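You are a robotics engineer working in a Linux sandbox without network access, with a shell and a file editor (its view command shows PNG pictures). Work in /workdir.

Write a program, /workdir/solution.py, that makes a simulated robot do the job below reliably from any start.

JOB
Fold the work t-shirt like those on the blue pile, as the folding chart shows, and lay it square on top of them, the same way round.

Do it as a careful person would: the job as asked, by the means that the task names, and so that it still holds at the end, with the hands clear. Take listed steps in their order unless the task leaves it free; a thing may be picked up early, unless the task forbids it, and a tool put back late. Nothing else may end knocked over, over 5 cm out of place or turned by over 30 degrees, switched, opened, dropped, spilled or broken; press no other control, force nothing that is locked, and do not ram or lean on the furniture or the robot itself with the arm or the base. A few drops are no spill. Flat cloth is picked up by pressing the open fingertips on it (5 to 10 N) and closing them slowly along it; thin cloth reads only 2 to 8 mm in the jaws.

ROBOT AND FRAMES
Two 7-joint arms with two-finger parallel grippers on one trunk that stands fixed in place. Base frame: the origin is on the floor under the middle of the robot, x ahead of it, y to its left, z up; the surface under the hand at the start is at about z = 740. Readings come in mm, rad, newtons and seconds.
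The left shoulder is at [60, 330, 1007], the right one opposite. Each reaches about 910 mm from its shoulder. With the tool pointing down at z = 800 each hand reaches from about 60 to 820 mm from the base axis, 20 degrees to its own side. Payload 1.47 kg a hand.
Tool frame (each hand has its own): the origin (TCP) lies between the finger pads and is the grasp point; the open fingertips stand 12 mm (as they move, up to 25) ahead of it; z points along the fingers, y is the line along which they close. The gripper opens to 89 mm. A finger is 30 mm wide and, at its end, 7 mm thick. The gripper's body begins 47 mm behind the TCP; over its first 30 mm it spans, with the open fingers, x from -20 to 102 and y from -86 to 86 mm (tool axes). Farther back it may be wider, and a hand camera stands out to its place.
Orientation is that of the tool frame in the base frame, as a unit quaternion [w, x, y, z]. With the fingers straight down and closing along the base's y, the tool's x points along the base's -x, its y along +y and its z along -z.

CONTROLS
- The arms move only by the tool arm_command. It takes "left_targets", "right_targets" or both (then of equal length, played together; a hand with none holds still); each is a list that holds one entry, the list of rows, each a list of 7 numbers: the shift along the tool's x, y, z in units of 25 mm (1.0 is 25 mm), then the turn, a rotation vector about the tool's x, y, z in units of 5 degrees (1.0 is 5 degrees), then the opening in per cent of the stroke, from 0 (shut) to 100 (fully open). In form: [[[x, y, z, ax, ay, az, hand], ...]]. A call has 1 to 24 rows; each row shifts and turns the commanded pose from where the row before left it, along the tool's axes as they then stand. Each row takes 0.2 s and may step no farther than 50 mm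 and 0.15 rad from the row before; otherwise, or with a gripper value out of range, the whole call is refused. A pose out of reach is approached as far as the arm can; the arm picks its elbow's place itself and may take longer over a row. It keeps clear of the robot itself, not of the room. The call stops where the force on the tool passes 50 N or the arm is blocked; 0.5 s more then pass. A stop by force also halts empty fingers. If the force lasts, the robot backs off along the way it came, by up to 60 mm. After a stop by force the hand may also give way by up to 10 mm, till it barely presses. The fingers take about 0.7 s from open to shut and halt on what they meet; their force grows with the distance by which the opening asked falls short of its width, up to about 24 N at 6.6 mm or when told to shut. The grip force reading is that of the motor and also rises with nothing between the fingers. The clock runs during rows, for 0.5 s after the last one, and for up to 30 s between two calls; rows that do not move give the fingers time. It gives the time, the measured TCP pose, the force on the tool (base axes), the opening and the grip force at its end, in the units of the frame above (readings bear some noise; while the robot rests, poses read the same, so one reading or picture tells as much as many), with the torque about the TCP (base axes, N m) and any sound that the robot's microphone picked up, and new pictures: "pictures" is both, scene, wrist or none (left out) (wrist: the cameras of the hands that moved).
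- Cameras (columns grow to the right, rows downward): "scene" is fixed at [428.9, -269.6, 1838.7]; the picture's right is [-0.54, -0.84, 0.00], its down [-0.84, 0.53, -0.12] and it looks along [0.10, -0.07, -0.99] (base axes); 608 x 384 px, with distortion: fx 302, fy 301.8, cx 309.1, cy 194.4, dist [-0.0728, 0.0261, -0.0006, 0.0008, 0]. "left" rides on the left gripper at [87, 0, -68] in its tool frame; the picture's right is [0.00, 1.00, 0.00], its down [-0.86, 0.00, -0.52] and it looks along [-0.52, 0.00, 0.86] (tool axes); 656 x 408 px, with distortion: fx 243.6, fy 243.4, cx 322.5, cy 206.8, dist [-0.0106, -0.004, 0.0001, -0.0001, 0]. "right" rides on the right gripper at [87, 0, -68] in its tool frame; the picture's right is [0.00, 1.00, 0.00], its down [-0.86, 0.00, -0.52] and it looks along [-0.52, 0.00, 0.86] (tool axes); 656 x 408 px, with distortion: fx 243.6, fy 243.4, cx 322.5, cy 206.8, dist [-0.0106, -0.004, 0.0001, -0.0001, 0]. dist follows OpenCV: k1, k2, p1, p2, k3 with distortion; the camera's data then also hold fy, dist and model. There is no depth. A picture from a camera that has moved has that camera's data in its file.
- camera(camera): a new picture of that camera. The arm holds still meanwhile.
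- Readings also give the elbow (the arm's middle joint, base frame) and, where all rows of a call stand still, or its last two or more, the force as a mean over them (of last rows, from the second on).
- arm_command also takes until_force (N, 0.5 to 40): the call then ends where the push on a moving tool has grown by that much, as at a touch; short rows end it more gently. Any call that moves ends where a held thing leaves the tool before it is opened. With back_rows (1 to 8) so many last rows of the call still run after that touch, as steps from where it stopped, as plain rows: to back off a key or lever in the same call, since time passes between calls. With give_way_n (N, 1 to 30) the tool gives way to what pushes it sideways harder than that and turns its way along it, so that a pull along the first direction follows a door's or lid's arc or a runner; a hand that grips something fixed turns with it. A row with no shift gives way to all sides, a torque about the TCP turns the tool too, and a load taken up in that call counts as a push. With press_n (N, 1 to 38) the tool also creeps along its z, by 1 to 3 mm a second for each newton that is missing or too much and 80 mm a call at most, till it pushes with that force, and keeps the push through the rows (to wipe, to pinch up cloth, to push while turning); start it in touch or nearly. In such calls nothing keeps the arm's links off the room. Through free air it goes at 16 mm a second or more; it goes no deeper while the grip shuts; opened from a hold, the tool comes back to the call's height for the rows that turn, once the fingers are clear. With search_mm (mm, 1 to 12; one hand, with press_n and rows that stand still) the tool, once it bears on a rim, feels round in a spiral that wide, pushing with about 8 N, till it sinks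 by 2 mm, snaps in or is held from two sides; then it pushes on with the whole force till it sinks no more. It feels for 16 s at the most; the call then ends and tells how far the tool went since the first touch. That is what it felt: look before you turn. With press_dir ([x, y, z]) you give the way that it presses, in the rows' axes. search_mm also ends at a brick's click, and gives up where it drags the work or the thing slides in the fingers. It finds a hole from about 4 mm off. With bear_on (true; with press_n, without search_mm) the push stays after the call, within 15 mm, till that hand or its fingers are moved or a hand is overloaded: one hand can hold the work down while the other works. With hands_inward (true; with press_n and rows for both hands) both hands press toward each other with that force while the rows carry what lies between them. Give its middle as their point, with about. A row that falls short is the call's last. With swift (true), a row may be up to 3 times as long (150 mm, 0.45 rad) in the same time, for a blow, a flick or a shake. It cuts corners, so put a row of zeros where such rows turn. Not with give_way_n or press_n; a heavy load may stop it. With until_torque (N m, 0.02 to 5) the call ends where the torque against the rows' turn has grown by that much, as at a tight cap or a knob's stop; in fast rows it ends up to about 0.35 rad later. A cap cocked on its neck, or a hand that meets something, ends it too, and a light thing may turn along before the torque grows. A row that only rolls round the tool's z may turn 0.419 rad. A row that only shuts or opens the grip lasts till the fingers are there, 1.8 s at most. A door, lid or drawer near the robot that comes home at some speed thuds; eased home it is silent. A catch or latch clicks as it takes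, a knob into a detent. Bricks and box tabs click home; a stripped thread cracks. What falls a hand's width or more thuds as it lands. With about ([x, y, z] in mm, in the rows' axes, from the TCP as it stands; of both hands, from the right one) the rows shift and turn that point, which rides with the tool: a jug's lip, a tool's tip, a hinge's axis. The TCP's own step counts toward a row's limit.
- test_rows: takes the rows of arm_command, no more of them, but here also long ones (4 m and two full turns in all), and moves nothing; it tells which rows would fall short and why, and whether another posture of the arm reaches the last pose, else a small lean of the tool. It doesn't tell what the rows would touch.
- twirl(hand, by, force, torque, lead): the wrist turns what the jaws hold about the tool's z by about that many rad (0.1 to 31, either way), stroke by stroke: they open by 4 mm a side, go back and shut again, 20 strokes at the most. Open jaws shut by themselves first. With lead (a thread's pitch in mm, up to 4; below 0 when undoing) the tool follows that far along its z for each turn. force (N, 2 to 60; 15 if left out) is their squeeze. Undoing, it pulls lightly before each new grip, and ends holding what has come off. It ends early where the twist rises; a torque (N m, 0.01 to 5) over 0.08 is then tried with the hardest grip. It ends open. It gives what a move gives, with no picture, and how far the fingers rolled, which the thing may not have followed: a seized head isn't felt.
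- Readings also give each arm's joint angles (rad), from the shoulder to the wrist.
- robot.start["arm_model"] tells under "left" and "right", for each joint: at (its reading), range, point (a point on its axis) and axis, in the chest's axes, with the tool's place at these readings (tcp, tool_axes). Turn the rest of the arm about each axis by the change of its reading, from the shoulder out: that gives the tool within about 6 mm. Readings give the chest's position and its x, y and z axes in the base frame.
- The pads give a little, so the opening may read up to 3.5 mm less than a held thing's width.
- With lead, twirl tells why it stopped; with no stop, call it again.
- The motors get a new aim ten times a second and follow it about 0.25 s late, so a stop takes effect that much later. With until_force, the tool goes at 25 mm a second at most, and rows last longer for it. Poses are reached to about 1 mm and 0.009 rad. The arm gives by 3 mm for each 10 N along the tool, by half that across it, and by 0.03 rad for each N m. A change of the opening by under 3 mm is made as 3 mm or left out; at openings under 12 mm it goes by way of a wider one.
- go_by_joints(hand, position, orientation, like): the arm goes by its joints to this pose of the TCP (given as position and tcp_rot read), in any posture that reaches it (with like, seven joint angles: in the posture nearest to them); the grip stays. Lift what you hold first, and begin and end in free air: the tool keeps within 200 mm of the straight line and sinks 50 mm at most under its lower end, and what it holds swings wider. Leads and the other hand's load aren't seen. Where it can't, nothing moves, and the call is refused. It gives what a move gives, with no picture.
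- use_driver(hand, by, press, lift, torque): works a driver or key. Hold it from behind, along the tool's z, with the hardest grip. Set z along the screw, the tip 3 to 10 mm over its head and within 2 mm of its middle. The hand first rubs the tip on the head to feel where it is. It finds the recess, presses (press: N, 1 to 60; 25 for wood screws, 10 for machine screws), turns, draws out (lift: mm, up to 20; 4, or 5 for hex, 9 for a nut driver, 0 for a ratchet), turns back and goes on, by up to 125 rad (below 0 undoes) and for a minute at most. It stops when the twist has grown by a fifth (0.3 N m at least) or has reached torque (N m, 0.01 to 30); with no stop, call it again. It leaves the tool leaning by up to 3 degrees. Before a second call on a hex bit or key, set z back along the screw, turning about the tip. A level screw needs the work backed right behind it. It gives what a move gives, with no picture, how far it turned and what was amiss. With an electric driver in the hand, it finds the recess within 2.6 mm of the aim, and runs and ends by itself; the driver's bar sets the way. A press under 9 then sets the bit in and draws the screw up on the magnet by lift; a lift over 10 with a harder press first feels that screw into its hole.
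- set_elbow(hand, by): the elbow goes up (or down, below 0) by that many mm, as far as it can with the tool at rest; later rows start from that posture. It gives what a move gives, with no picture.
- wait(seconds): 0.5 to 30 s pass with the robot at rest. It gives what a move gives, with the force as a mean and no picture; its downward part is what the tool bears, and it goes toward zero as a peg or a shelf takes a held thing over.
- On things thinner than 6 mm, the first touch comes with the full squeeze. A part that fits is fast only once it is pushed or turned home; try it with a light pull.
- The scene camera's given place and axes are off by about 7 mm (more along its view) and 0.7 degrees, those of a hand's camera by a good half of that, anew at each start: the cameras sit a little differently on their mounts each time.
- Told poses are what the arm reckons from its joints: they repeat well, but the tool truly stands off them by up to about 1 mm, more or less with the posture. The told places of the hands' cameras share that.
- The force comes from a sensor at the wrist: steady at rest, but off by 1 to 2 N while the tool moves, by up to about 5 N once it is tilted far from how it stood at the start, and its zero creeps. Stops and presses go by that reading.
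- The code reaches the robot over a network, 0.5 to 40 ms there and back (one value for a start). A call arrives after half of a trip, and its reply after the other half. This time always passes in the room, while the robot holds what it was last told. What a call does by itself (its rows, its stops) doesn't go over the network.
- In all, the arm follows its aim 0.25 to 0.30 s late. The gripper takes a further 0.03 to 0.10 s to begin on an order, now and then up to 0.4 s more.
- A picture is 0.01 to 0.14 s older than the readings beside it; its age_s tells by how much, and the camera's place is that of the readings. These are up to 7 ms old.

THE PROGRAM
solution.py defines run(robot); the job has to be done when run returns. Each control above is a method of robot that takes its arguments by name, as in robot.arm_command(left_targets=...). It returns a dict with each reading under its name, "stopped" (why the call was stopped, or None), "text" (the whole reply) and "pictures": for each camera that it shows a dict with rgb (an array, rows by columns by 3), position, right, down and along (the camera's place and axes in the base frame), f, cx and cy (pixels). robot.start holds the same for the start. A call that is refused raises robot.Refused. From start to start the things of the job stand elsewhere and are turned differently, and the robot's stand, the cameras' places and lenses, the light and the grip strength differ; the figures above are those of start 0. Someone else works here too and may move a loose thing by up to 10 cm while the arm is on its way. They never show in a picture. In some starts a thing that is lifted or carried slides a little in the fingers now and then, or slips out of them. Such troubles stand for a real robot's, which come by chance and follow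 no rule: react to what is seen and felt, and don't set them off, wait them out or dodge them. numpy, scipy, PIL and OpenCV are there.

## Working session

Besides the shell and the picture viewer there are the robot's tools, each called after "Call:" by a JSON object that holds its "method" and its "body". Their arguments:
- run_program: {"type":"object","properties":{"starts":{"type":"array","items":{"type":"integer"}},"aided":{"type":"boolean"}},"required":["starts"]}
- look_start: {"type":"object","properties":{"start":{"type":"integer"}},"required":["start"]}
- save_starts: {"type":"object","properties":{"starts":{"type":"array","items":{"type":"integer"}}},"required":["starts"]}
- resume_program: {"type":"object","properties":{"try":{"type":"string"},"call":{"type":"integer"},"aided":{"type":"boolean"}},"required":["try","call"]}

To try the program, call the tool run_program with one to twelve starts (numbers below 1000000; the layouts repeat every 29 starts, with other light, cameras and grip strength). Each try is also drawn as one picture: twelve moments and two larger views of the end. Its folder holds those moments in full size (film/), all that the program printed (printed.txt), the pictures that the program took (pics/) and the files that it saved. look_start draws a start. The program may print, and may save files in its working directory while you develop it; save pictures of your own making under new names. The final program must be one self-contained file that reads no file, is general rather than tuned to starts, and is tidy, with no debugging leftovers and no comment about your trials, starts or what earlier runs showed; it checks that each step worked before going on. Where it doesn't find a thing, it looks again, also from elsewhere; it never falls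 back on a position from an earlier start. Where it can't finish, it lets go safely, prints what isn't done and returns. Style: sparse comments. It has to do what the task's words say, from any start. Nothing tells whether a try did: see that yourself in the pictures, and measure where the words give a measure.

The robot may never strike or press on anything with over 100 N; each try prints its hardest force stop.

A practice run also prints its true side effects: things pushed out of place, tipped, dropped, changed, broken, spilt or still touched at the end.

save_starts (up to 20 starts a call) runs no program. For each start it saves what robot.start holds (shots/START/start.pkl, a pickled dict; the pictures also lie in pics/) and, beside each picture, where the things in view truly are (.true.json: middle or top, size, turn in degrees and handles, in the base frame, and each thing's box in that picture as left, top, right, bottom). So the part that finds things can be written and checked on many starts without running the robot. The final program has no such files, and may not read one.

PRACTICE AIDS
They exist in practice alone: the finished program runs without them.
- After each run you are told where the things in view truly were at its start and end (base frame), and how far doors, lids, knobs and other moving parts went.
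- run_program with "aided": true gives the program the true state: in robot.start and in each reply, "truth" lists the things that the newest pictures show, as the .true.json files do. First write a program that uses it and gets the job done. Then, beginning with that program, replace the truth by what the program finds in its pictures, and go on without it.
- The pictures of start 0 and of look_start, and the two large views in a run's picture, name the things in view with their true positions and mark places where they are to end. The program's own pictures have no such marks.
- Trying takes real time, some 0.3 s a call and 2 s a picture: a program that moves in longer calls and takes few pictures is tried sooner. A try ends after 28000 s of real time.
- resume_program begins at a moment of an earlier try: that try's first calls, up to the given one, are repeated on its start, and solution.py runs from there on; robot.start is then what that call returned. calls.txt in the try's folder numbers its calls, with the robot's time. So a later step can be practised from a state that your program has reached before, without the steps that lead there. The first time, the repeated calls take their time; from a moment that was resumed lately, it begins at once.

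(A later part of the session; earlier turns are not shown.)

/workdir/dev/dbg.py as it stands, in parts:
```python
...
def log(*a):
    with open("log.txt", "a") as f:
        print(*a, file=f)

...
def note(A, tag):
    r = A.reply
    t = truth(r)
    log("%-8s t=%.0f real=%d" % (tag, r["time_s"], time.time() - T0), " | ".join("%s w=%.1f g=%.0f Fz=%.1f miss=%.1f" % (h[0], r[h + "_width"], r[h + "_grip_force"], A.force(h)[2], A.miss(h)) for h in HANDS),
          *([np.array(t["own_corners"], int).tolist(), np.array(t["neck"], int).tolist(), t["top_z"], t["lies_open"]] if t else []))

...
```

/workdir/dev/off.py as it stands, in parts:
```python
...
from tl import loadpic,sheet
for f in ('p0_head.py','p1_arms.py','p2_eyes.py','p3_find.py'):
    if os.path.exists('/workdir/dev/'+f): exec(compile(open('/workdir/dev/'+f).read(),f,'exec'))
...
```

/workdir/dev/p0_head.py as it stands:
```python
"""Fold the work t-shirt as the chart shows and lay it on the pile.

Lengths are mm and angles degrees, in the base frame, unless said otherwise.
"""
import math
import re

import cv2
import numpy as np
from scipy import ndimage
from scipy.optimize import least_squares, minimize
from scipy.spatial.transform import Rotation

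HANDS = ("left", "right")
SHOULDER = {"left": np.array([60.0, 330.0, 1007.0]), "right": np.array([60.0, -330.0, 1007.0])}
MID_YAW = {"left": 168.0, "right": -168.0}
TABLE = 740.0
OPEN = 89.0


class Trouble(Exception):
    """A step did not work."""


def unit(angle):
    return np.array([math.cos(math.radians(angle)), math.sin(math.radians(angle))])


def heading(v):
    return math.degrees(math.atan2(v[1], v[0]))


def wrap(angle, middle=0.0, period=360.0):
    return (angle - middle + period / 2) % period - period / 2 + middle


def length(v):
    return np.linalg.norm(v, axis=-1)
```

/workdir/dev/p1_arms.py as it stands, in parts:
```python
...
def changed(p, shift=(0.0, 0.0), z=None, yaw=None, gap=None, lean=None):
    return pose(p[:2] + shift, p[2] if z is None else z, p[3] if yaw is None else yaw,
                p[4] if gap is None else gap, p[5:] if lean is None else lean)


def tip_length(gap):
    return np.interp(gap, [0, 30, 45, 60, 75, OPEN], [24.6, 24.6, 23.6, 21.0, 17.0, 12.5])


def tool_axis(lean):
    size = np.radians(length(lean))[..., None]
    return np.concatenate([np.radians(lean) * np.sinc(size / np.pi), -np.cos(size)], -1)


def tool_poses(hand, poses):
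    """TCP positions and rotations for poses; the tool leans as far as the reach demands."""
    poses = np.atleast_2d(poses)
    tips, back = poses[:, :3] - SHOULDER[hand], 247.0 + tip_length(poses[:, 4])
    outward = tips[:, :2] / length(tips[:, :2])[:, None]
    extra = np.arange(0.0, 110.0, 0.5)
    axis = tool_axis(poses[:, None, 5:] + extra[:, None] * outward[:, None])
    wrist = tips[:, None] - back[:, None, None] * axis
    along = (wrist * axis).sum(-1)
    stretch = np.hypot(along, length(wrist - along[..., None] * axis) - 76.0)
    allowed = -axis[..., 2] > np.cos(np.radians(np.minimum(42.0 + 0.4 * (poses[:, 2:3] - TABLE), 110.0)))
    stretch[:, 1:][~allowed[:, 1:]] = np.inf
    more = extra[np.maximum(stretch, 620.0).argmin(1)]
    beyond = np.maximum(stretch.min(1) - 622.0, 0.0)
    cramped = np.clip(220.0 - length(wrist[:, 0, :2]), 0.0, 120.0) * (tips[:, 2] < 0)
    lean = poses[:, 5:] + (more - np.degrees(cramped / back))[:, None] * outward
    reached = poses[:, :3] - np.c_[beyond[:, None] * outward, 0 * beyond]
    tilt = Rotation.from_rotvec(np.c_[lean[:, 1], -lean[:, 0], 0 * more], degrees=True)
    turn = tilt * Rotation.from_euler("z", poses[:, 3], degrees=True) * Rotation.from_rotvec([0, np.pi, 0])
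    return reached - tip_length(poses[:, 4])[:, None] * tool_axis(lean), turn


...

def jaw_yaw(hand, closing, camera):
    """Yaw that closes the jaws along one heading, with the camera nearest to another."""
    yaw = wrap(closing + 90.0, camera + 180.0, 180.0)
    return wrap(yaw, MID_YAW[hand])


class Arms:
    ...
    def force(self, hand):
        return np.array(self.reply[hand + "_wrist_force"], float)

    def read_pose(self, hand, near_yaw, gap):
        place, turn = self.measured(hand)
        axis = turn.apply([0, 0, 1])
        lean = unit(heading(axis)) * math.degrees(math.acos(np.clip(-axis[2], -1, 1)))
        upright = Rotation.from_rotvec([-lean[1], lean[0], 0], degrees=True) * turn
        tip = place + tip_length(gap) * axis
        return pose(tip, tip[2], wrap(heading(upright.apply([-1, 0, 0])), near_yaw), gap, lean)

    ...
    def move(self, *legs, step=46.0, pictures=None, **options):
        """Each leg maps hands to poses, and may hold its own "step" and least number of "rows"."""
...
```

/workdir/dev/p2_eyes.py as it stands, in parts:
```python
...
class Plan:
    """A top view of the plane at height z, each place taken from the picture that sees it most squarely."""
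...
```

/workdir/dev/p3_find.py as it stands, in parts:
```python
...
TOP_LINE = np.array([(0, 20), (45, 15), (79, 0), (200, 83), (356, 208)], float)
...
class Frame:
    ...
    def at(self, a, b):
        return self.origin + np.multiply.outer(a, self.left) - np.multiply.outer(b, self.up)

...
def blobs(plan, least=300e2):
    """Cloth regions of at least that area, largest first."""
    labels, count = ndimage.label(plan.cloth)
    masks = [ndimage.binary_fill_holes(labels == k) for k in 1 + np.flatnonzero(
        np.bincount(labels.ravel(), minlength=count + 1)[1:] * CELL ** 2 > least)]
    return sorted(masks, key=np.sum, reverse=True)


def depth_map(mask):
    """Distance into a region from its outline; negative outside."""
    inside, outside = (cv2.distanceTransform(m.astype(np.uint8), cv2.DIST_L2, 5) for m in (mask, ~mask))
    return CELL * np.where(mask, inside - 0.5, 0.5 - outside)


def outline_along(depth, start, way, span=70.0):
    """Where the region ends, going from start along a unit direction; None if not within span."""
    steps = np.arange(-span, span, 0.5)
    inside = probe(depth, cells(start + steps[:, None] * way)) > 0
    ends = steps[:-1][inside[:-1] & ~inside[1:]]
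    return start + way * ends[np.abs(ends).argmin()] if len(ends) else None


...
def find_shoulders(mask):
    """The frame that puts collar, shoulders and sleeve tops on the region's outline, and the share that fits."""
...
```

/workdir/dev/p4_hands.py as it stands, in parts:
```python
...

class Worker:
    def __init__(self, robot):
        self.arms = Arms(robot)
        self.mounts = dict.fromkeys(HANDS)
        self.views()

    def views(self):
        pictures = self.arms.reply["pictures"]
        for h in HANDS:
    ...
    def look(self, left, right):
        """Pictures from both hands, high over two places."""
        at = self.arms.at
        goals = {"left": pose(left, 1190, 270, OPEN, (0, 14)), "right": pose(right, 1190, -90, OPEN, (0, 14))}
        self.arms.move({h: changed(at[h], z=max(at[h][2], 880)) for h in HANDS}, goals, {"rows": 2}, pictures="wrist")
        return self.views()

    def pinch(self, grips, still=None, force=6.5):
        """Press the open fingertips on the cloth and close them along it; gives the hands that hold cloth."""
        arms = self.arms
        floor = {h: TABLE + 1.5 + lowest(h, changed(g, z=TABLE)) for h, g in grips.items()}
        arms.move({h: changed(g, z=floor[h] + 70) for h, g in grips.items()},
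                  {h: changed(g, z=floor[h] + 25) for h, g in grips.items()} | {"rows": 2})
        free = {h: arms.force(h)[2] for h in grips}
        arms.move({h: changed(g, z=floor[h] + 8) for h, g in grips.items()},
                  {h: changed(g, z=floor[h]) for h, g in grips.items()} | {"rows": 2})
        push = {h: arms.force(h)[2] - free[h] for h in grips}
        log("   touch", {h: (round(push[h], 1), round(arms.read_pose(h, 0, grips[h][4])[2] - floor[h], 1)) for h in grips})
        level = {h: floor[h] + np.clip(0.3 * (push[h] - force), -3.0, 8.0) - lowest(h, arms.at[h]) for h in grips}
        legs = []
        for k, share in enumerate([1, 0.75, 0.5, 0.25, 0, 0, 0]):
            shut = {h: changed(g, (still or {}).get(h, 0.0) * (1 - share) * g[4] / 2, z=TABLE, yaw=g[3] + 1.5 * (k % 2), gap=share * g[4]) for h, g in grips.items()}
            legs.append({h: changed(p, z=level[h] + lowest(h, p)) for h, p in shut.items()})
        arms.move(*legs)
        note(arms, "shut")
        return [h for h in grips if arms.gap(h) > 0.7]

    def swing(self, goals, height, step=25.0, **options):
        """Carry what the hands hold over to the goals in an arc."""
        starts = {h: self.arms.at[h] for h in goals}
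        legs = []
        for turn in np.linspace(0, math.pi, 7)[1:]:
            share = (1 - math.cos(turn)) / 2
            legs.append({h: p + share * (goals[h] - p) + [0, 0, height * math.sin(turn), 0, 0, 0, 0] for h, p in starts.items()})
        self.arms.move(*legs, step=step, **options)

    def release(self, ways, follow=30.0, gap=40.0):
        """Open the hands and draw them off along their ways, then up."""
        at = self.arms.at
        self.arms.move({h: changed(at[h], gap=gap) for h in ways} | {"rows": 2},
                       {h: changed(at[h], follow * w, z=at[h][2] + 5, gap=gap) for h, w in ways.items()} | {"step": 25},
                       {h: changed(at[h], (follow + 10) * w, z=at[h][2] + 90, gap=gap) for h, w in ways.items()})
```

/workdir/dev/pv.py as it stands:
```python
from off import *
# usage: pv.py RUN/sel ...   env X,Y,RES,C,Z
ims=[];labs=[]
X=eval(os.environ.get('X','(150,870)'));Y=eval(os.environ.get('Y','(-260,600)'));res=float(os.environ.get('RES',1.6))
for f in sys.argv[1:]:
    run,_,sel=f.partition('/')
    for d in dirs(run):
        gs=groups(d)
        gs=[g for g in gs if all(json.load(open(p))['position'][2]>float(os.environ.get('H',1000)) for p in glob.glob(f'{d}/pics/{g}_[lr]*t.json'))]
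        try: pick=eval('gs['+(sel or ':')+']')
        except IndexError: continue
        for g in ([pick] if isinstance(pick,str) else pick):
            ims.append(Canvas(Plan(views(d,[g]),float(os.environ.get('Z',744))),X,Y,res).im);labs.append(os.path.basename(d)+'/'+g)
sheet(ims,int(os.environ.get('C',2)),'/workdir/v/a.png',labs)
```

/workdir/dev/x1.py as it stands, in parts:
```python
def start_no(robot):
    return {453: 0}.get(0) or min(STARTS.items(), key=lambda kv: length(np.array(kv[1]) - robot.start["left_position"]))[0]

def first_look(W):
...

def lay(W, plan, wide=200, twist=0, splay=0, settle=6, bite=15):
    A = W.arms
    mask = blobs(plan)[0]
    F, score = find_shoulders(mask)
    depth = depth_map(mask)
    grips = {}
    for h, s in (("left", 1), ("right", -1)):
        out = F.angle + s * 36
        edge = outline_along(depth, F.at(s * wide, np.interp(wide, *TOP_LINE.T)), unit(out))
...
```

```bash
cd /workdir/dev && cat ../runs/022_start0/log.txt | sed 's/np.float64//g' | cut -c1-200
```

```text
-90 (0, 0) 265 -135 0.9 [-0.379, -0.41, 1.335, 2.855, 0.841, 0.552, -1.398] [-19.1, -242.9, 1280.0]
-90 (0, 0) 265 -80 1.1 [-0.578, -0.401, 1.611, 2.719, 0.813, 0.564, -1.264] [-9.0, -222.9, 1276.0]
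-90 (8, 0) 265 -135 0.5 [0.07, -0.264, 0.913, 2.986, 0.375, 0.257, -0.955] [12.0, -292.1, 1298.1]
-90 (8, 0) 265 -80 0.6 [-0.232, -0.152, 1.237, 2.847, 0.084, 0.274, -0.644] [45.1, -275.1, 1299.1]
-90 (0, 15) 265 -135 0.8 [0.246, -0.208, 0.581, 2.962, 1.087, 0.33, -1.777] [35.9, -305.8, 1303.0]
-90 (0, 15) 265 -80 0.6 [0.199, -0.079, 0.754, 2.855, 1.009, 0.241, -1.585] [68.0, -292.2, 1302.1]
-270 (0, 0) 265 -135 1.5 [-1.611, 0.215, 2.262, 2.899, -0.415, 0.417, 2.615] [99.0, -360.8, 1299.8]
-270 (0, 0) 265 -80 1.4 [-1.34, 0.044, 2.203, 2.773, -0.098, 0.398, 2.522] [97.0, -303.2, 1301.0]
-270 (8, 0) 265 -135 0.6 [-1.703, 0.229, 2.349, 2.948, -0.805, 0.342, 2.983] [93.0, -365.1, 1301.0]
-270 (8, 0) 265 -80 0.5 [-1.415, 0.073, 2.271, 2.824, -0.539, 0.318, 2.937] [98.0, -311.8, 1301.9]
  ! t=84.1 right hand out of reach, approached as far as the arm can: row 9 (row 9: the arm would meet the robot's body; short by 23.0 mm and 0.0 rad)
-270 (0, 15) 265 -135 23.0 [-1.988, 0.386, 2.524, 3.053, 0.014, 0.265, 2.112] [59.1, -407.1, 1295.0]
-270 (0, 15) 265 -80 1.2 [-1.347, 0.126, 2.222, 2.911, 0.599, 0.129, 1.847] [102.1, -326.0, 1301.9]
```

```bash
cd /workdir/dev && python3 - <<'E'
s=open('p1_arms.py').read()
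old=s[s.index("def tool_poses("):s.index("def jaw_yaw(")]
new='''def reach(hand, poses):
    """The outward way, the lean that the reach demands along it, and how far poses still lie beyond reach."""
    poses = np.atleast_2d(poses)
    tips, back = poses[:, :3] - SHOULDER[hand], 247.0 + tip_length(poses[:, 4])
    outward = tips[:, :2] / length(tips[:, :2])[:, None]
    extra = np.arange(0.0, 110.0, 0.5)
    axis = tool_axis(poses[:, None, 5:] + extra[:, None] * outward[:, None])
    wrist = tips[:, None] - back[:, None, None] * axis
    along = (wrist * axis).sum(-1)
    stretch = np.hypot(along, length(wrist - along[..., None] * axis) - 76.0)
    allowed = -axis[..., 2] > np.cos(np.radians(np.minimum(42.0 + 0.4 * (poses[:, 2:3] - TABLE), 110.0)))
    stretch[:, 1:][~allowed[:, 1:]] = np.inf
    cramped = np.clip(200.0 - length(wrist[:, 0, :2]), 0.0, 120.0) * (tips[:, 2] < 0)
    lean = extra[np.maximum(stretch, 620.0).argmin(1)] - np.degrees(cramped / back)
    return outward, lean, np.maximum(stretch.min(1) - 622.0, 0.0)


def tool_poses(hand, poses):
    """TCP positions and rotations for poses; the tool leans as far as the reach demands."""
    poses = np.atleast_2d(poses)
    outward, more, beyond = reach(hand, poses)
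    lean = poses[:, 5:] + more[:, None] * outward
    reached = poses[:, :3] - np.c_[beyond[:, None] * outward, 0 * beyond]
    tilt = Rotation.from_rotvec(np.c_[lean[:, 1], -lean[:, 0], 0 * more], degrees=True)
    turn = tilt * Rotation.from_euler("z", poses[:, 3], degrees=True) * Rotation.from_rotvec([0, np.pi, 0])
    return reached - tip_length(poses[:, 4])[:, None] * tool_axis(lean), turn


def standing(hand, p, level):
    """The pose at the height that puts the lowest finger corner at a level."""
    axes = tool_poses(hand, changed(p, z=level))[1][0].as_matrix()
    return changed(p, z=level + 14.0 * abs(axes[2, 0]) + (p[4] / 2 + 7.0) * abs(axes[2, 1]))


'''
s=s.replace(old,new)
s=s.replace('''    def read_pose(''','''    def torque(self, hand):
        return 1000.0 * np.array(self.reply[hand + "_ft_torque"], float)

    def read_pose(''')
open('p1_arms.py','w').write(s)
s=open('p4_hands.py').read()
old=s[s.index("    def pinch("):s.index("    def swing(")]
new='''    def pinch(self, *pinches, force=7.5):
        """Press the open fingertips on the cloth and close them along it; gives the hands that hold cloth."""
        arms = self.arms
        arms.move({p.hand: changed(p.pose(), z=TABLE + 80) for p in pinches},
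                  {p.hand: changed(p.pose(), z=TABLE + 40) for p in pinches} | {"rows": 2})
        free = {p.hand: (arms.force(p.hand)[2], arms.torque(p.hand)) for p in pinches}
        arms.move({p.hand: changed(p.pose(), z=p.pose()[2] + 8) for p in pinches},
                  {p.hand: p.pose() for p in pinches} | {"rows": 2})
        for _ in range(4):
            settled = [p.balance(arms.force(p.hand)[2] - free[p.hand][0], arms.torque(p.hand) - free[p.hand][1], force)
                       for p in pinches]
            if all(settled):
                break
            arms.move({p.hand: p.pose() for p in pinches} | {"rows": 2})
        arms.move(*[{p.hand: p.pose(share, 1.5 * (k % 2)) for p in pinches}
                    for k, share in enumerate([1, 0.8, 0.6, 0.4, 0.2, 0, 0, 0])])
        note(arms, "shut")
        return [p.hand for p in pinches if arms.gap(p.hand) > 0.7]

'''
s=s.replace(old,new)
s=s.replace("class Worker:",'''class Pinch:
    """A pinch at an edge: the inner finger pins the cloth, the outer one slides up to it along the table."""

    def __init__(self, hand, edge, inward, camera, gap=45.0, deep=35.0, rise=2.5, scoop=12.0):
        self.hand, self.inward, self.gap, self.rise, self.scoop = hand, inward, gap, rise, scoop
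        self.spot, self.yaw = edge + deep * inward, jaw_yaw(hand, heading(inward), camera)
        self.level = TABLE - 2.0
        across = unit(heading(inward) + 90)
        across *= np.sign(across @ (self.spot - SHOULDER[hand][:2]))
        options = [pose(self.spot, TABLE, 0, 0, scoop * inward + k * across) for k in range(26)]
        self.aside = across * np.maximum(reach(hand, options)[1], 0).argmin()

    def pose(self, share=1.0, wiggle=0.0):
        gap = share * self.gap
        lean = np.clip(math.degrees(math.atan(self.rise / (gap + 7))), -self.scoop, self.scoop)
        return standing(self.hand, pose(self.spot - self.inward * gap / 2, 0, self.yaw + wiggle, gap,
                                        lean * self.inward + self.aside), self.level)

    def balance(self, push, torque, force):
        """Corrects height and lean from what the wrist feels; tells whether both fingers bore well."""
        inner = 0.5 + (torque[0] * self.inward[1] - torque[1] * self.inward[0]) / max(push, 2.0) / (self.gap + 7)
        change = 0.0 if push < 2 else 1.5 if inner > 0.7 else -1.2 if inner < 0.15 else 0.0
        log("     %s push %.1f inner %.2f rise %.1f level %.1f aside %.0f" % (self.hand[0], push, inner, self.rise, self.level - TABLE, length(self.aside)))
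        self.rise += change
        self.level = max(self.level + np.clip(0.3 * (push - force), -2.5, 6.0) - 0.5 * max(change, 0), TABLE - 6)
        return not change and abs(push - force) < 4


class Worker:''')
open('p4_hands.py','w').write(s)
s=open('x1.py').read()
s=s[:s.index("def lay(")]
s+='''def lay(W, plan, wide=218, twist=0, splay=25, clear=45, drag=20):
    A = W.arms
    mask = blobs(plan)[0]
    F, score = find_shoulders(mask)
    depth = depth_map(mask)
    pinches = []
    b_edge = np.interp(wide, *TOP_LINE.T)
    for h, s in (("left", 1), ("right", -1)):
        out = unit(F.angle + s * 14)
        edge = outline_along(depth, F.at(s * wide, b_edge), out)
        pinches.append(Pinch(h, edge, -out, F.angle + s * 90, deep=37))
    log("grips", F.origin.round(), round(F.angle), round(score, 2), [(p.spot.round(), round(p.yaw)) for p in pinches])
    A.move({p.hand: changed(p.pose(), z=950) for p in pinches})
    W.pinch(*pinches)
    l, r = pinches[0].spot, pinches[1].spot
    half, a0 = length(l - r) / 2, heading(l - r)
    def both(c, a, z, hf=half - 1, twist=0, splay=0):
        return {h: pose(np.array(c) + s * hf * unit(a), z, a + s * 180 - s * twist, 0, s * splay * unit(a)) for h, s in (("left", 1), ("right", -1))}
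    xc = 490 if W.near < 225 else 505
    drop = 672 - 54 - 0.55 * (wide - 200) - 20
    top = TABLE + drop + clear
    ys = np.arange(-260, 0, 5)
    _, more, beyond = reach("left", [both((xc, y), 0, top)["left"] for y in ys])
    y0 = ys[(more < 70) & (beyond == 0)][0]
    y1 = y0 + drop + drag
    log("lay", xc, y0, y1, top, half)
    A.move(both((l + r) / 2, a0, 830, half - 4), both((520, 50), 90, 1130), both((500, 30), 60, top - 20), both((xc, -40), 30, top + 10, twist=twist),
           both((xc, y0 + 40), 0, top + 10, twist=twist), both((xc, y0), 0, top, twist=twist) | {"step": 15}, {"rows": 6})
    note(A, "hang")
    A.move(both((xc, y0 + 45), 0, top - clear - 10, twist=twist), both((xc, y1 - 200), 0, 935, twist=twist, splay=splay), both((xc, y1), 0, 756, half, twist=twist, splay=splay), step=40)
    note(A, "laid")
    W.release({h: unit(90) for h in HANDS}, follow=20)
    plan = Plan(W.look((xc, 305), (xc, -55)))
    note(A, "look")
    return plan

def run(robot):
    n = start_no(robot)
    W = Worker(robot)
    plan = first_look(W)
    opt = [dict(wide=218), dict(wide=235, splay=30), dict(wide=235, splay=30, twist=-15), dict(wide=218, splay=30, twist=-15)][{4: 0, 0: 0, 10: 0, 22: 1, 7: 1, 3: 1, 16: 2, 5: 2, 2: 2, 24: 3, 14: 3, 27: 3}[n]]
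    log(n, opt)
    lay(W, plan, **opt)
'''
open('x1.py','w').write(s)
E
./mk.sh p0_head.py p1_arms.py p2_eyes.py p3_find.py p4_hands.py dbg.py x1.py
```

```text
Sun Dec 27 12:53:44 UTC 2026
```

Call:
{"method": "run_program", "body": {"starts": [4,0,10,22,7,3,16,5,2,24,14,27], "aided": true}}

```text
start 4: the program ran to its end; ended at 57 s after 19 calls; force stops 0; side effects: none; picture: runs/023_start4/film.png
truly, at the start (base frame, mm): work t-shirt middle [469.0, 15.0, 751.0], its own corners (two of the hem, then the upper outer ends) [[619.0, 46.0, 766.0], [362.0, 113.0, 790.0], [615.0, -263.0, 741.0], [319.0, 303.0, 741.0]], the middle of its top edge [636.0, 118.0, 742.0], 47% lying open
truly, at the end (base frame, mm): work t-shirt middle [464.0, 288.0, 746.0], its own corners (two of the hem, then the upper outer ends) [[678.0, -36.0, 742.0], [243.0, -37.0, 742.0], [355.0, 426.0, 745.0], [739.0, 441.0, 745.0]], the middle of its top edge [441.0, 499.0, 758.0], 82% lying open

start 0: the program crashed; ended at 33 s after 14 calls; force stops 0; side effects: ws tee is still touched; picture: runs/023_start0/film.png
truly, at the start (base frame, mm): work t-shirt middle [579.0, -48.0, 751.0], its own corners (two of the hem, then the upper outer ends) [[728.0, -12.0, 766.0], [469.0, 47.0, 790.0], [733.0, -321.0, 741.0], [420.0, 236.0, 741.0]], the middle of its top edge [742.0, 61.0, 742.0], 47% lying open; folded work t-shirt middle [526.0, -617.0, 789.0], turned -86.0 degrees; folded work t-shirt middle [541.0, -610.0, 769.0], turned -85.0 degrees; folded work t-shirt middle [535.0, -609.0, 749.0], turned -88.0 degrees
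truly, at the end (base frame, mm): work t-shirt middle [578.0, -48.0, 752.0], its own corners (two of the hem, then the upper outer ends) [[729.0, -15.0, 764.0], [469.0, 47.0, 790.0], [739.0, -312.0, 741.0], [423.0, 236.0, 744.0]], the middle of its top edge [731.0, 53.0, 747.0], 44% lying open
Traceback (most recent call last):
  File "solution.py", line 626, in run
    lay(W, plan, **opt)
    ~~~^^^^^^^^^^^^^^^^
  File "solution.py", line 610, in lay
    A.move(both((l + r) / 2, a0, 830, half - 4), both((520, 50), 90, 1130), both((500, 30), 60, top - 20), both((xc, -40), 30, top + 10, twist=twist),
    ~~~~~~^^^^^^^^^^^^^^^^^^^^^^^^^^^^^^^^^^^^^^^^^^^^^^^^^^^^^^^^^^^^^^^^^^^^^^^^^^^^^^^^^^^^^^^^^^^^^^^^^^^^^^^^^^^^^^^^^^^^^^^^^^^^^^^^^^^^^^^^^^^^
  File "solution.py", line 163, in move
    raise Trouble("a move was stopped: " + self.reply["stopped"])
<run_path>.Trouble: a move was stopped: stopped in row 11 (right hand): the held thing left the tool; the commanded pose is now the measured one

start 10: the program ran to its end; ended at 56 s after 19 calls; force stops 0; side effects: none; picture: runs/023_start10/film.png
truly, at the start (base frame, mm): work t-shirt middle [418.0, 57.0, 751.0], its own corners (two of the hem, then the upper outer ends) [[569.0, 84.0, 766.0], [313.0, 158.0, 790.0], [557.0, -224.0, 741.0], [275.0, 349.0, 741.0]], the middle of its top edge [587.0, 157.0, 742.0], 47% lying open; folded work t-shirt middle [414.0, -558.0, 789.0], turned -92.0 degrees; folded work t-shirt middle [431.0, -559.0, 769.0], turned -90.0 degrees; folding chart middle [761.0, -555.0, 875.0], turned -92.0 degrees; folded work t-shirt middle [425.0, -556.0, 749.0], turned -93.0 degrees
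truly, at the end (base frame, mm): work t-shirt middle [476.0, 289.0, 746.0], its own corners (two of the hem, then the upper outer ends) [[705.0, -42.0, 742.0], [245.0, -66.0, 742.0], [267.0, 411.0, 763.0], [723.0, 454.0, 741.0]], the middle of its top edge [447.0, 510.0, 763.0], 82% lying open

start 22: the program ran to its end; ended at 56 s after 17 calls; force stops 0; side effects: none; picture: runs/023_start22/film.png
truly, at the start (base frame, mm): work t-shirt middle [447.0, -110.0, 751.0], its own corners (two of the hem, then the upper outer ends) [[600.0, -95.0, 766.0], [351.0, -1.0, 790.0], [562.0, -402.0, 741.0], [329.0, 193.0, 741.0]], the middle of its top edge [624.0, -25.0, 742.0], 47% lying open
truly, at the end (base frame, mm): work t-shirt middle [474.0, 300.0, 745.0], its own corners (two of the hem, then the upper outer ends) [[692.0, -39.0, 742.0], [240.0, -60.0, 754.0], [298.0, 418.0, 766.0], [761.0, 462.0, 746.0]], the middle of its top edge [446.0, 509.0, 757.0], 85% lying open

start 7: the program ran to its end; ended at 60 s after 20 calls; force stops 0; side effects: none; picture: runs/023_start7/film.png
truly, at the start (base frame, mm): work t-shirt middle [440.0, 14.0, 751.0], its own corners (two of the hem, then the upper outer ends) [[594.0, 18.0, 766.0], [352.0, 128.0, 790.0], [537.0, -285.0, 741.0], [342.0, 323.0, 741.0]], the middle of its top edge [623.0, 87.0, 742.0], 47% lying open; folded work t-shirt middle [469.0, -556.0, 789.0], turned -85.0 degrees; folded work t-shirt middle [484.0, -548.0, 769.0], turned -84.0 degrees; folded work t-shirt middle [478.0, -546.0, 749.0], turned -87.0 degrees
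truly, at the end (base frame, mm): work t-shirt middle [467.0, 300.0, 745.0], its own corners (two of the hem, then the upper outer ends) [[691.0, -50.0, 742.0], [259.0, -49.0, 744.0], [350.0, 447.0, 754.0], [766.0, 470.0, 748.0]], the middle of its top edge [434.0, 502.0, 753.0], 86% lying open

start 3: the program crashed; ended at 34 s after 14 calls; force stops 0; side effects: ws tee is still touched; picture: runs/023_start3/film.png
truly, at the start (base frame, mm): work t-shirt middle [570.0, -8.0, 751.0], its own corners (two of the hem, then the upper outer ends) [[717.0, 35.0, 766.0], [455.0, 81.0, 790.0], [738.0, -273.0, 741.0], [397.0, 267.0, 741.0]], the middle of its top edge [728.0, 109.0, 742.0], 47% lying open
truly, at the end (base frame, mm): work t-shirt middle [569.0, -10.0, 754.0], its own corners (two of the hem, then the upper outer ends) [[722.0, 28.0, 766.0], [456.0, 82.0, 791.0], [739.0, -273.0, 741.0], [399.0, 266.0, 752.0]], the middle of its top edge [706.0, 90.0, 746.0], 43% lying open; folded work t-shirt middle [575.0, -526.0, 769.0], turned -83.0 degrees; folded work t-shirt middle [560.0, -534.0, 789.0], turned -84.0 degrees; folded work t-shirt middle [569.0, -523.0, 749.0], turned -86.0 degrees
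Traceback (most recent call last):
  File "solution.py", line 626, in run
    lay(W, plan, **opt)
    ~~~^^^^^^^^^^^^^^^^
  File "solution.py", line 610, in lay
    A.move(both((l + r) / 2, a0, 830, half - 4), both((520, 50), 90, 1130), both((500, 30), 60, top - 20), both((xc, -40), 30, top + 10, twist=twist),
    ~~~~~~^^^^^^^^^^^^^^^^^^^^^^^^^^^^^^^^^^^^^^^^^^^^^^^^^^^^^^^^^^^^^^^^^^^^^^^^^^^^^^^^^^^^^^^^^^^^^^^^^^^^^^^^^^^^^^^^^^^^^^^^^^^^^^^^^^^^^^^^^^^^
  File "solution.py", line 163, in move
    raise Trouble("a move was stopped: " + self.reply["stopped"])
<run_path>.Trouble: a move was stopped: stopped in row 16 (right hand): the held thing left the tool; the commanded pose is now the measured one

start 16: the program ran to its end; ended at 55 s after 17 calls; force stops 0; side effects: none; picture: runs/023_start16/film.png
truly, at the start (base frame, mm): work t-shirt middle [481.0, -22.0, 751.0], its own corners (two of the hem, then the upper outer ends) [[630.0, 11.0, 766.0], [372.0, 74.0, 790.0], [631.0, -298.0, 741.0], [326.0, 263.0, 741.0]], the middle of its top edge [646.0, 84.0, 742.0], 47% lying open; folded work t-shirt middle [453.0, -574.0, 789.0], turned -99.0 degrees
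truly, at the end (base frame, mm): work t-shirt middle [476.0, 293.0, 745.0], its own corners (two of the hem, then the upper outer ends) [[708.0, -25.0, 742.0], [242.0, -49.0, 742.0], [337.0, 439.0, 759.0], [758.0, 476.0, 741.0]], the middle of its top edge [453.0, 509.0, 762.0], 86% lying open

start 5: the program ran to its end; ended at 58 s after 17 calls; force stops 0; side effects: none; picture: runs/023_start5/film.png
truly, at the start (base frame, mm): work t-shirt middle [570.0, 93.0, 751.0], its own corners (two of the hem, then the upper outer ends) [[722.0, 76.0, 766.0], [497.0, 218.0, 790.0], [624.0, -217.0, 741.0], [515.0, 413.0, 741.0]], the middle of its top edge [760.0, 140.0, 742.0], 47% lying open; folded work t-shirt middle [526.0, -477.0, 789.0], turned -86.0 degrees
truly, at the end (base frame, mm): work t-shirt middle [488.0, 310.0, 732.0], its own corners (two of the hem, then the upper outer ends) [[726.0, -18.0, 742.0], [293.0, -24.0, 710.0], [289.0, 467.0, 565.0], [800.0, 490.0, 742.0]], the middle of its top edge [463.0, 470.0, 746.0], 76% lying open

start 2: the program ran to its end; ended at 57 s after 18 calls; force stops 0; side effects: none; picture: runs/023_start2/film.png
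truly, at the start (base frame, mm): work t-shirt middle [445.0, -21.0, 751.0], its own corners (two of the hem, then the upper outer ends) [[590.0, 29.0, 766.0], [326.0, 62.0, 790.0], [625.0, -278.0, 741.0], [259.0, 246.0, 741.0]], the middle of its top edge [597.0, 103.0, 742.0], 47% lying open; folded work t-shirt middle [449.0, -570.0, 789.0], turned -79.0 degrees; folded work t-shirt middle [463.0, -566.0, 769.0], turned -78.0 degrees
truly, at the end (base frame, mm): work t-shirt middle [478.0, 297.0, 745.0], its own corners (two of the hem, then the upper outer ends) [[708.0, -24.0, 742.0], [251.0, -46.0, 742.0], [318.0, 422.0, 770.0], [736.0, 467.0, 741.0]], the middle of its top edge [449.0, 511.0, 762.0], 85% lying open

start 24: the program ran to its end; ended at 60 s after 18 calls; force stops 0; side effects: none; picture: runs/023_start24/film.png
truly, at the start (base frame, mm): work t-shirt middle [474.0, -70.0, 751.0], its own corners (two of the hem, then the upper outer ends) [[626.0, -52.0, 766.0], [375.0, 36.0, 790.0], [598.0, -359.0, 741.0], [347.0, 229.0, 741.0]], the middle of its top edge [649.0, 20.0, 742.0], 47% lying open; folded work t-shirt middle [453.0, -651.0, 789.0], turned -96.0 degrees; folded work t-shirt middle [470.0, -658.0, 769.0], turned -95.0 degrees; folded work t-shirt middle [464.0, -655.0, 749.0], turned -97.0 degrees
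truly, at the end (base frame, mm): work t-shirt middle [471.0, 281.0, 745.0], its own corners (two of the hem, then the upper outer ends) [[699.0, -50.0, 742.0], [251.0, -82.0, 742.0], [358.0, 404.0, 756.0], [708.0, 433.0, 741.0]], the middle of its top edge [443.0, 488.0, 757.0], 84% lying open

start 14: the program ran to its end; ended at 58 s after 17 calls; force stops 0; side effects: none; picture: runs/023_start14/film.png
truly, at the start (base frame, mm): work t-shirt middle [481.0, -60.0, 751.0], its own corners (two of the hem, then the upper outer ends) [[632.0, -34.0, 766.0], [377.0, 40.0, 790.0], [618.0, -342.0, 741.0], [339.0, 232.0, 741.0]], the middle of its top edge [651.0, 38.0, 742.0], 47% lying open; folded work t-shirt middle [542.0, -546.0, 789.0], turned -97.0 degrees; folded work t-shirt middle [558.0, -554.0, 769.0], turned -96.0 degrees; folded work t-shirt middle [552.0, -549.0, 749.0], turned -98.0 degrees
truly, at the end (base frame, mm): work t-shirt middle [487.0, 293.0, 731.0], its own corners (two of the hem, then the upper outer ends) [[708.0, -30.0, 742.0], [288.0, -59.0, 716.0], [286.0, 446.0, 564.0], [742.0, 442.0, 741.0]], the middle of its top edge [454.0, 541.0, 770.0], 80% lying open

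start 27: the program ran to its end; ended at 61 s after 20 calls; force stops 0; side effects: none; picture: runs/023_start27/film.png
truly, at the start (base frame, mm): work t-shirt middle [527.0, -84.0, 751.0], its own corners (two of the hem, then the upper outer ends) [[677.0, -54.0, 766.0], [420.0, 14.0, 790.0], [672.0, -362.0, 741.0], [377.0, 205.0, 741.0]], the middle of its top edge [694.0, 19.0, 742.0], 47% lying open; folded work t-shirt middle [474.0, -619.0, 789.0], turned -94.0 degrees; folded work t-shirt middle [491.0, -623.0, 769.0], turned -93.0 degrees; folded work t-shirt middle [484.0, -621.0, 749.0], turned -95.0 degrees
truly, at the end (base frame, mm): work t-shirt middle [491.0, 295.0, 746.0], its own corners (two of the hem, then the upper outer ends) [[708.0, -19.0, 742.0], [285.0, -33.0, 742.0], [314.0, 398.0, 762.0], [736.0, 467.0, 741.0]], the middle of its top edge [453.0, 528.0, 763.0], 83% lying open
```

```bash
cd /workdir/dev; for n in 0 3 22 7; do cat ../runs/023_start$n/log.txt | sed 's/np.float64//g;s/array//g' | cut -c1-190; done; C=4 RES=2.4 Y="(-180,640)" python3 pv.py 023/-1
```

```text
0 {'wide': 218}
grips [758.  71.] 27 0.71 [(([546., 198.]), 311), (([ 739., -175.]), -257)]
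     l push 4.2 inner 0.55 rise 2.5 level -2.0 aside 0
     r push 4.8 inner 1.29 rise 2.5 level -2.0 aside 0
     l push 5.4 inner 0.51 rise 2.5 level -3.0 aside 0
     r push 6.6 inner 1.24 rise 4.0 level -3.6 aside 0
     l push 7.1 inner 0.57 rise 2.5 level -3.6 aside 0
     r push 7.7 inner 1.26 rise 5.5 level -4.6 aside 0
     l push 6.9 inner 0.55 rise 2.5 level -3.7 aside 0
     r push 8.0 inner 1.25 rise 7.0 level -5.3 aside 0
shut     t=30 real=106 l w=3.2 g=24 Fz=5.8 miss=5.5 | r w=1.6 g=4 Fz=8.3 miss=7.9 [[728, -13, 766], [469, 47, 790], [734, -320, 741], [422, 236, 741]] [738, 61, 742] 796.0 0.46
lay 505 -60 548.1 1373.1 209.95623710082742
  ! t=33.2 stopped in row 11 (right hand): the held thing left the tool; the commanded pose is now the measured one
3 {'wide': 235, 'splay': 30}
grips [741. 118.] 30 0.69 [(([502., 241.]), 314), (([ 733., -150.]), -254)]
     l push 2.8 inner 0.35 rise 2.5 level -2.0 aside 0
     r push 4.4 inner 1.02 rise 2.5 level -2.0 aside 0
     l push 5.6 inner 0.69 rise 2.5 level -3.4 aside 0
     r push 6.5 inner 0.99 rise 4.0 level -3.7 aside 0
     l push 5.6 inner 0.33 rise 2.5 level -4.0 aside 0
     r push 6.6 inner 1.03 rise 5.5 level -4.7 aside 0
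     l push 7.8 inner 0.68 rise 2.5 level -4.6 aside 0
     r push 7.8 inner 1.02 rise 7.0 level -5.7 aside 0
shut     t=30 real=95 l w=3.6 g=8 Fz=6.4 miss=5.8 | r w=1.2 g=28 Fz=7.4 miss=9.0 [[717, 34, 766], [455, 81, 790], [739, -273, 741], [397, 267, 741]] [723, 107, 742] 796.0 0.45
lay 505 -45 553.75 1363.75 227.08029700087624
  ! t=34.1 stopped in row 16 (right hand): the held thing left the tool; the commanded pose is now the measured one
22 {'wide': 235, 'splay': 30}
grips [639. -20.] 19 0.74 [(([428., 147.]), 303), (([ 576., -281.]), -265)]
     l push 4.3 inner 0.64 rise 2.5 level -2.0 aside 0
     r push 4.6 inner 0.02 rise 2.5 level -2.0 aside 0
     l push 7.1 inner 0.53 rise 2.5 level -3.0 aside 0
     r push 6.4 inner 0.57 rise 1.3 level -2.9 aside 0
shut     t=27 real=90 l w=3.5 g=9 Fz=5.1 miss=4.7 | r w=3.8 g=7 Fz=7.1 miss=5.2 [[599, -99, 766], [351, -1, 790], [562, -400, 746], [331, 193, 741]] [613, -33, 746] 796.0 0.44
lay 490 -70 528.75 1363.75 226.59957624037855
hang     t=41 real=305 l w=3.1 g=9 Fz=-0.3 miss=0.8 | r w=3.5 g=7 Fz=-0.8 miss=1.1 [[693, -13, 781], [265, -109, 782], [276, -112, 1291], [720, -7, 1297]] [466, -106, 1322] 1382.0 0.11
laid     t=47 real=371 l w=3.1 g=10 Fz=0.3 miss=1.6 | r w=3.5 g=6 Fz=0.7 miss=0.6 [[692, -39, 742], [240, -61, 754], [300, 410, 767], [761, 462, 747]] [464, 471, 773] 822.0 0.81
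look     t=56 real=407 l w=88.9 g=0 Fz=-0.2 miss=1.4 | r w=88.9 g=0 Fz=0.2 miss=1.3 [[692, -39, 742], [240, -60, 754], [298, 418, 766], [761, 462, 746]] [446, 509, 757] 785.0 0.85
7 {'wide': 235, 'splay': 30}
grips [641.  92.] 15 0.73 [(([439., 271.]), 299), (([ 562., -165.]), -269)]
     l push 5.0 inner 0.30 rise 2.5 level -2.0 aside 0
     r push 4.2 inner 0.13 rise 2.5 level -2.0 aside 0
     l push 6.0 inner 0.54 rise 2.5 level -2.8 aside 0
     r push 10.1 inner 0.78 rise 1.3 level -3.0 aside 0
     l push 6.4 inner 0.48 rise 2.5 level -3.2 aside 0
     r push 4.7 inner -0.24 rise 2.8 level -3.0 aside 0
     l push 8.7 inner 0.54 rise 2.5 level -3.5 aside 0
     r push 7.2 inner 0.63 rise 1.6 level -3.8 aside 0
shut     t=31 real=105 l w=3.5 g=6 Fz=7.9 miss=5.0 | r w=3.9 g=8 Fz=6.7 miss=5.8 [[593, 15, 766], [352, 129, 790], [539, -284, 744], [344, 323, 741]] [613, 81, 745] 796.0 0.44
lay 490 -70 528.75 1363.75 226.42476682376636
hang     t=45 real=316 l w=3.5 g=6 Fz=-0.3 miss=0.5 | r w=3.9 g=9 Fz=-1.1 miss=0.9 [[698, -42, 778], [250, -80, 775], [309, -116, 1280], [749, -5, 1297]] [461, -112, 1345] 1393.0 0.11
laid     t=51 real=384 l w=3.5 g=6 Fz=0.4 miss=1.0 | r w=3.9 g=8 Fz=0.7 miss=1.8 [[689, -54, 742], [261, -53, 744], [350, 438, 754], [773, 462, 748]] [458, 473, 777] 817.0 0.83
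look     t=60 real=426 l w=88.9 g=0 Fz=0.2 miss=0.5 | r w=88.9 g=0 Fz=-0.5 miss=1.3 [[691, -50, 742], [259, -49, 744], [350, 447, 754], [766, 470, 748]] [434, 502, 753] 788.0 0.86
```

View /workdir/v/a.png

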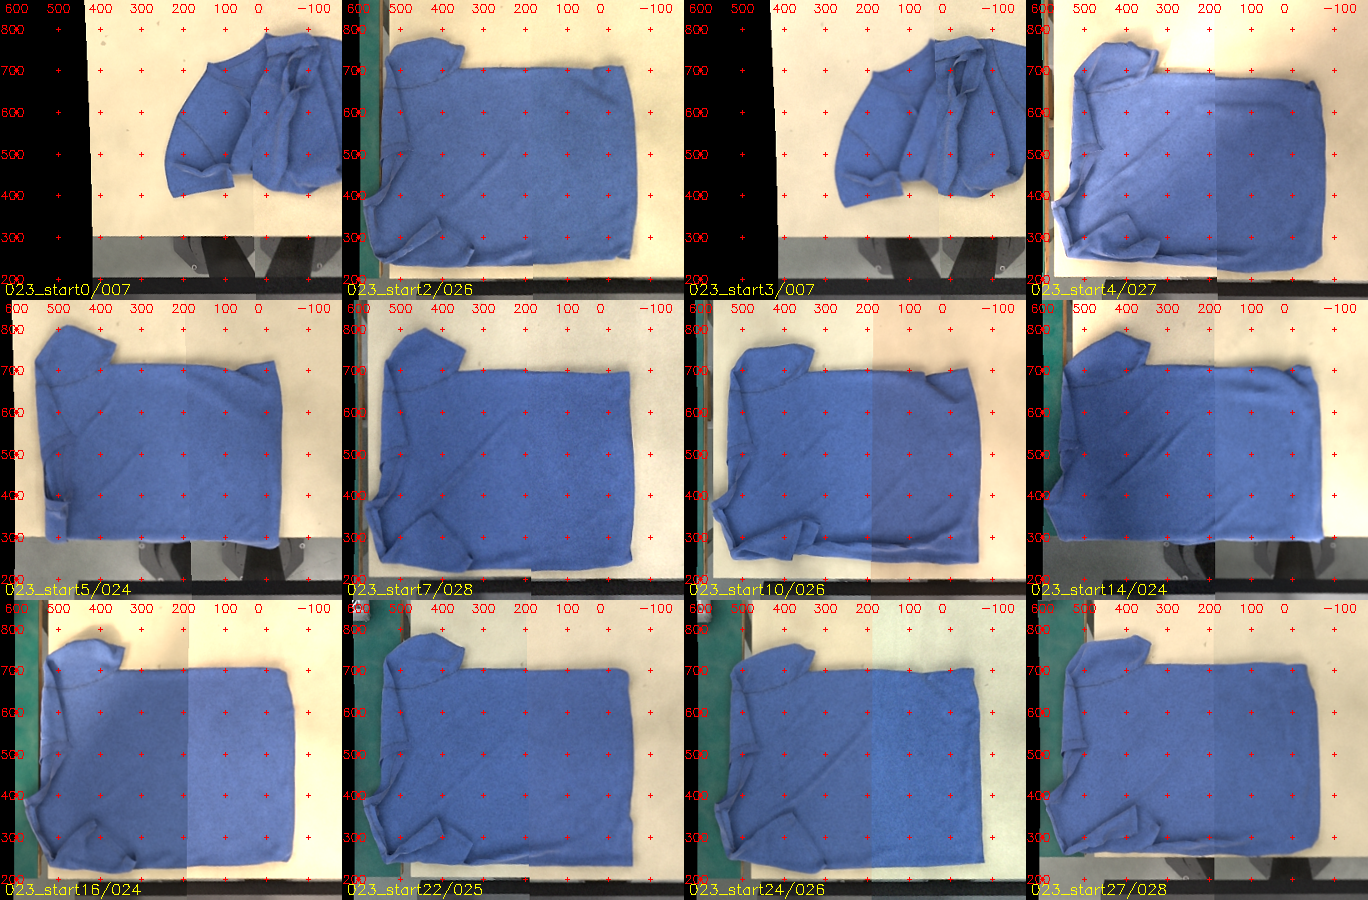

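```bash
cd /workdir/dev && python3 - <<'E'
s=open('p1_arms.py').read()
s=s.replace("np.maximum(stretch, 620.0).argmin(1)","np.maximum(stretch, 628.0).argmin(1)").replace("stretch.min(1) - 622.0","stretch.min(1) - 630.0")
open('p1_arms.py','w').write(s)
s=open('p4_hands.py').read()
old=s[s.index("class Pinch:"):s.index("    def balance(")]
new='''class Pinch:
    """A pinch at an edge: the inner finger pins the cloth, the outer one slides up to it along the table.

    Far from the shoulder the jaws are skewed so that the tool can lean for reach with both fingers down.
    """

    def __init__(self, hand, edge, inward, camera, gap=45.0, deep=35.0, rise=2.0, scoop=3.0):
        self.hand, self.spot, self.rise, self.scoop, self.level = hand, edge + deep * inward, rise, scoop, TABLE - 2.5
        skew, tilt = np.mgrid[-60:61:5, -32:33:2].reshape(2, -1)
        ways, asides = unit(heading(inward) + skew).T, tilt[:, None] * unit(heading(inward) + skew + 90).T
        gaps = np.minimum(gap / np.cos(np.radians(skew)), max(gap, 70.0))
        first = [pose(self.spot - w * g / 2, TABLE, 0, g, a + w * math.degrees(rise / g)) for w, g, a in zip(ways, gaps, asides)]
        last = [pose(self.spot, TABLE, 0, 0, a + w * scoop) for w, a in zip(ways, asides)]
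        lacking = np.maximum(reach(hand, first)[1], 0) + np.maximum(reach(hand, last)[1], 0)
        best = (np.hypot(skew / 2.5, tilt) + 20 * lacking).argmin()
        self.inward, self.aside, self.gap, self.skew = ways[best], asides[best], gaps[best], skew[best]
        self.yaw = jaw_yaw(hand, heading(inward), camera) + self.skew

    def pose(self, share=1.0, wiggle=0.0):
        gap = share * self.gap
        lean = min(math.atan(self.rise / (gap + 7)), max(math.atan(self.rise / (self.gap + 7)), math.radians(self.scoop)))
        return standing(self.hand, pose(self.spot - self.inward * gap / 2, 0, self.yaw + wiggle, gap,
                                        math.degrees(max(lean, -0.05)) * self.inward + self.aside), self.level)

'''
s=s.replace(old,new)
s=s.replace("change = 0.0 if push < 2 else 1.5 if inner > 0.7 else -1.2 if inner < 0.15 else 0.0","change = 0.0 if push < 2 else 1.4 if inner > 0.8 else -0.9 if inner < 0.1 else 0.0")
open('p4_hands.py','w').write(s)
s=open('x1.py').read()
s=s.replace("a + s * 180 - s * twist, 0,","a + s * 180 - s * twist + skew[h], 0,").replace("    def both(","    skew = {p.hand: p.skew for p in pinches}\n    def both(")
s=s.replace("""    ys = np.arange(-260, 0, 5)
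    _, more, beyond = reach("left", [both((xc, y), 0, top)["left"] for y in ys])
    y0 = ys[(more < 70) & (beyond == 0)][0]
""","""    y0 = 330 - math.sqrt(825 ** 2 - (xc + half - 60) ** 2)
""").replace("drag=20","drag=5").replace("clear=45","clear=40")
s=s.replace("round(p.yaw))","round(p.yaw), p.skew)")
s=s.replace("""    plan = Plan(W.look((xc, 305), (xc, -55)))
    note(A, "look")
    return plan
""","""    plan = Plan(W.look((xc, 305), (xc, -55)))
    note(A, "look")
    if wide > 210:
        for a in (-55, 55):
            A.move({"left": pose((xc + a, y1 - 110), 800, 180, 0)}, {"left": pose((xc + a, y1 - 100), 750, 180, 0)})
            A.move({"left": pose((xc + a, y1 + 10), 750, 180, 0)}, {"left": pose((xc + a, y1 + 100), 746, 180, 0)}, {"left": pose((xc + a, y1 + 115), 800, 180, 0)}, step=25)
        plan = Plan(W.look((xc, 305), (xc, -55)))
    return plan
""")
s=s[:s.index("    opt = [")]+'''    opt = {0: dict(wide=235, splay=30), 22: dict(wide=235, splay=30), 7: dict(wide=235, splay=30, twist=-15), 3: dict(wide=218), 10: dict(wide=218), 4: dict(wide=200)}[n]
    log(n, opt)
    lay(W, plan, **opt)
'''
s=s.replace("def run(","def main(")
open('x1.py','w').write(s)
open('tail.py','w').write('''

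def run(robot):
    try:
        main(robot)
    except Exception:
        import traceback
        log(traceback.format_exc()[-600:])
        print("FAILED")
''')
E
./mk.sh p0_head.py p1_arms.py p2_eyes.py p3_find.py p4_hands.py dbg.py x1.py tail.py; cat > lg.sh <<'E'
#!/bin/bash
# lg.sh RUN [grep -v pattern]
for d in $(ls -d /workdir/runs/$1* | sort -t t -k4 -n); do echo "== $(basename $d)"; cat $d/log.txt | sed 's/np.float64//g;s/np.int64//g;s/array//g;s/ Fz=[-0-9.]*//g;s/ g=[0-9]*//g;s/, /,/g' | grep -v -E "${2:-^$}" | cut -c1-${W:-170}; done
E
chmod +x lg.sh
```

```text
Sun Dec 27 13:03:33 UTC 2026
```

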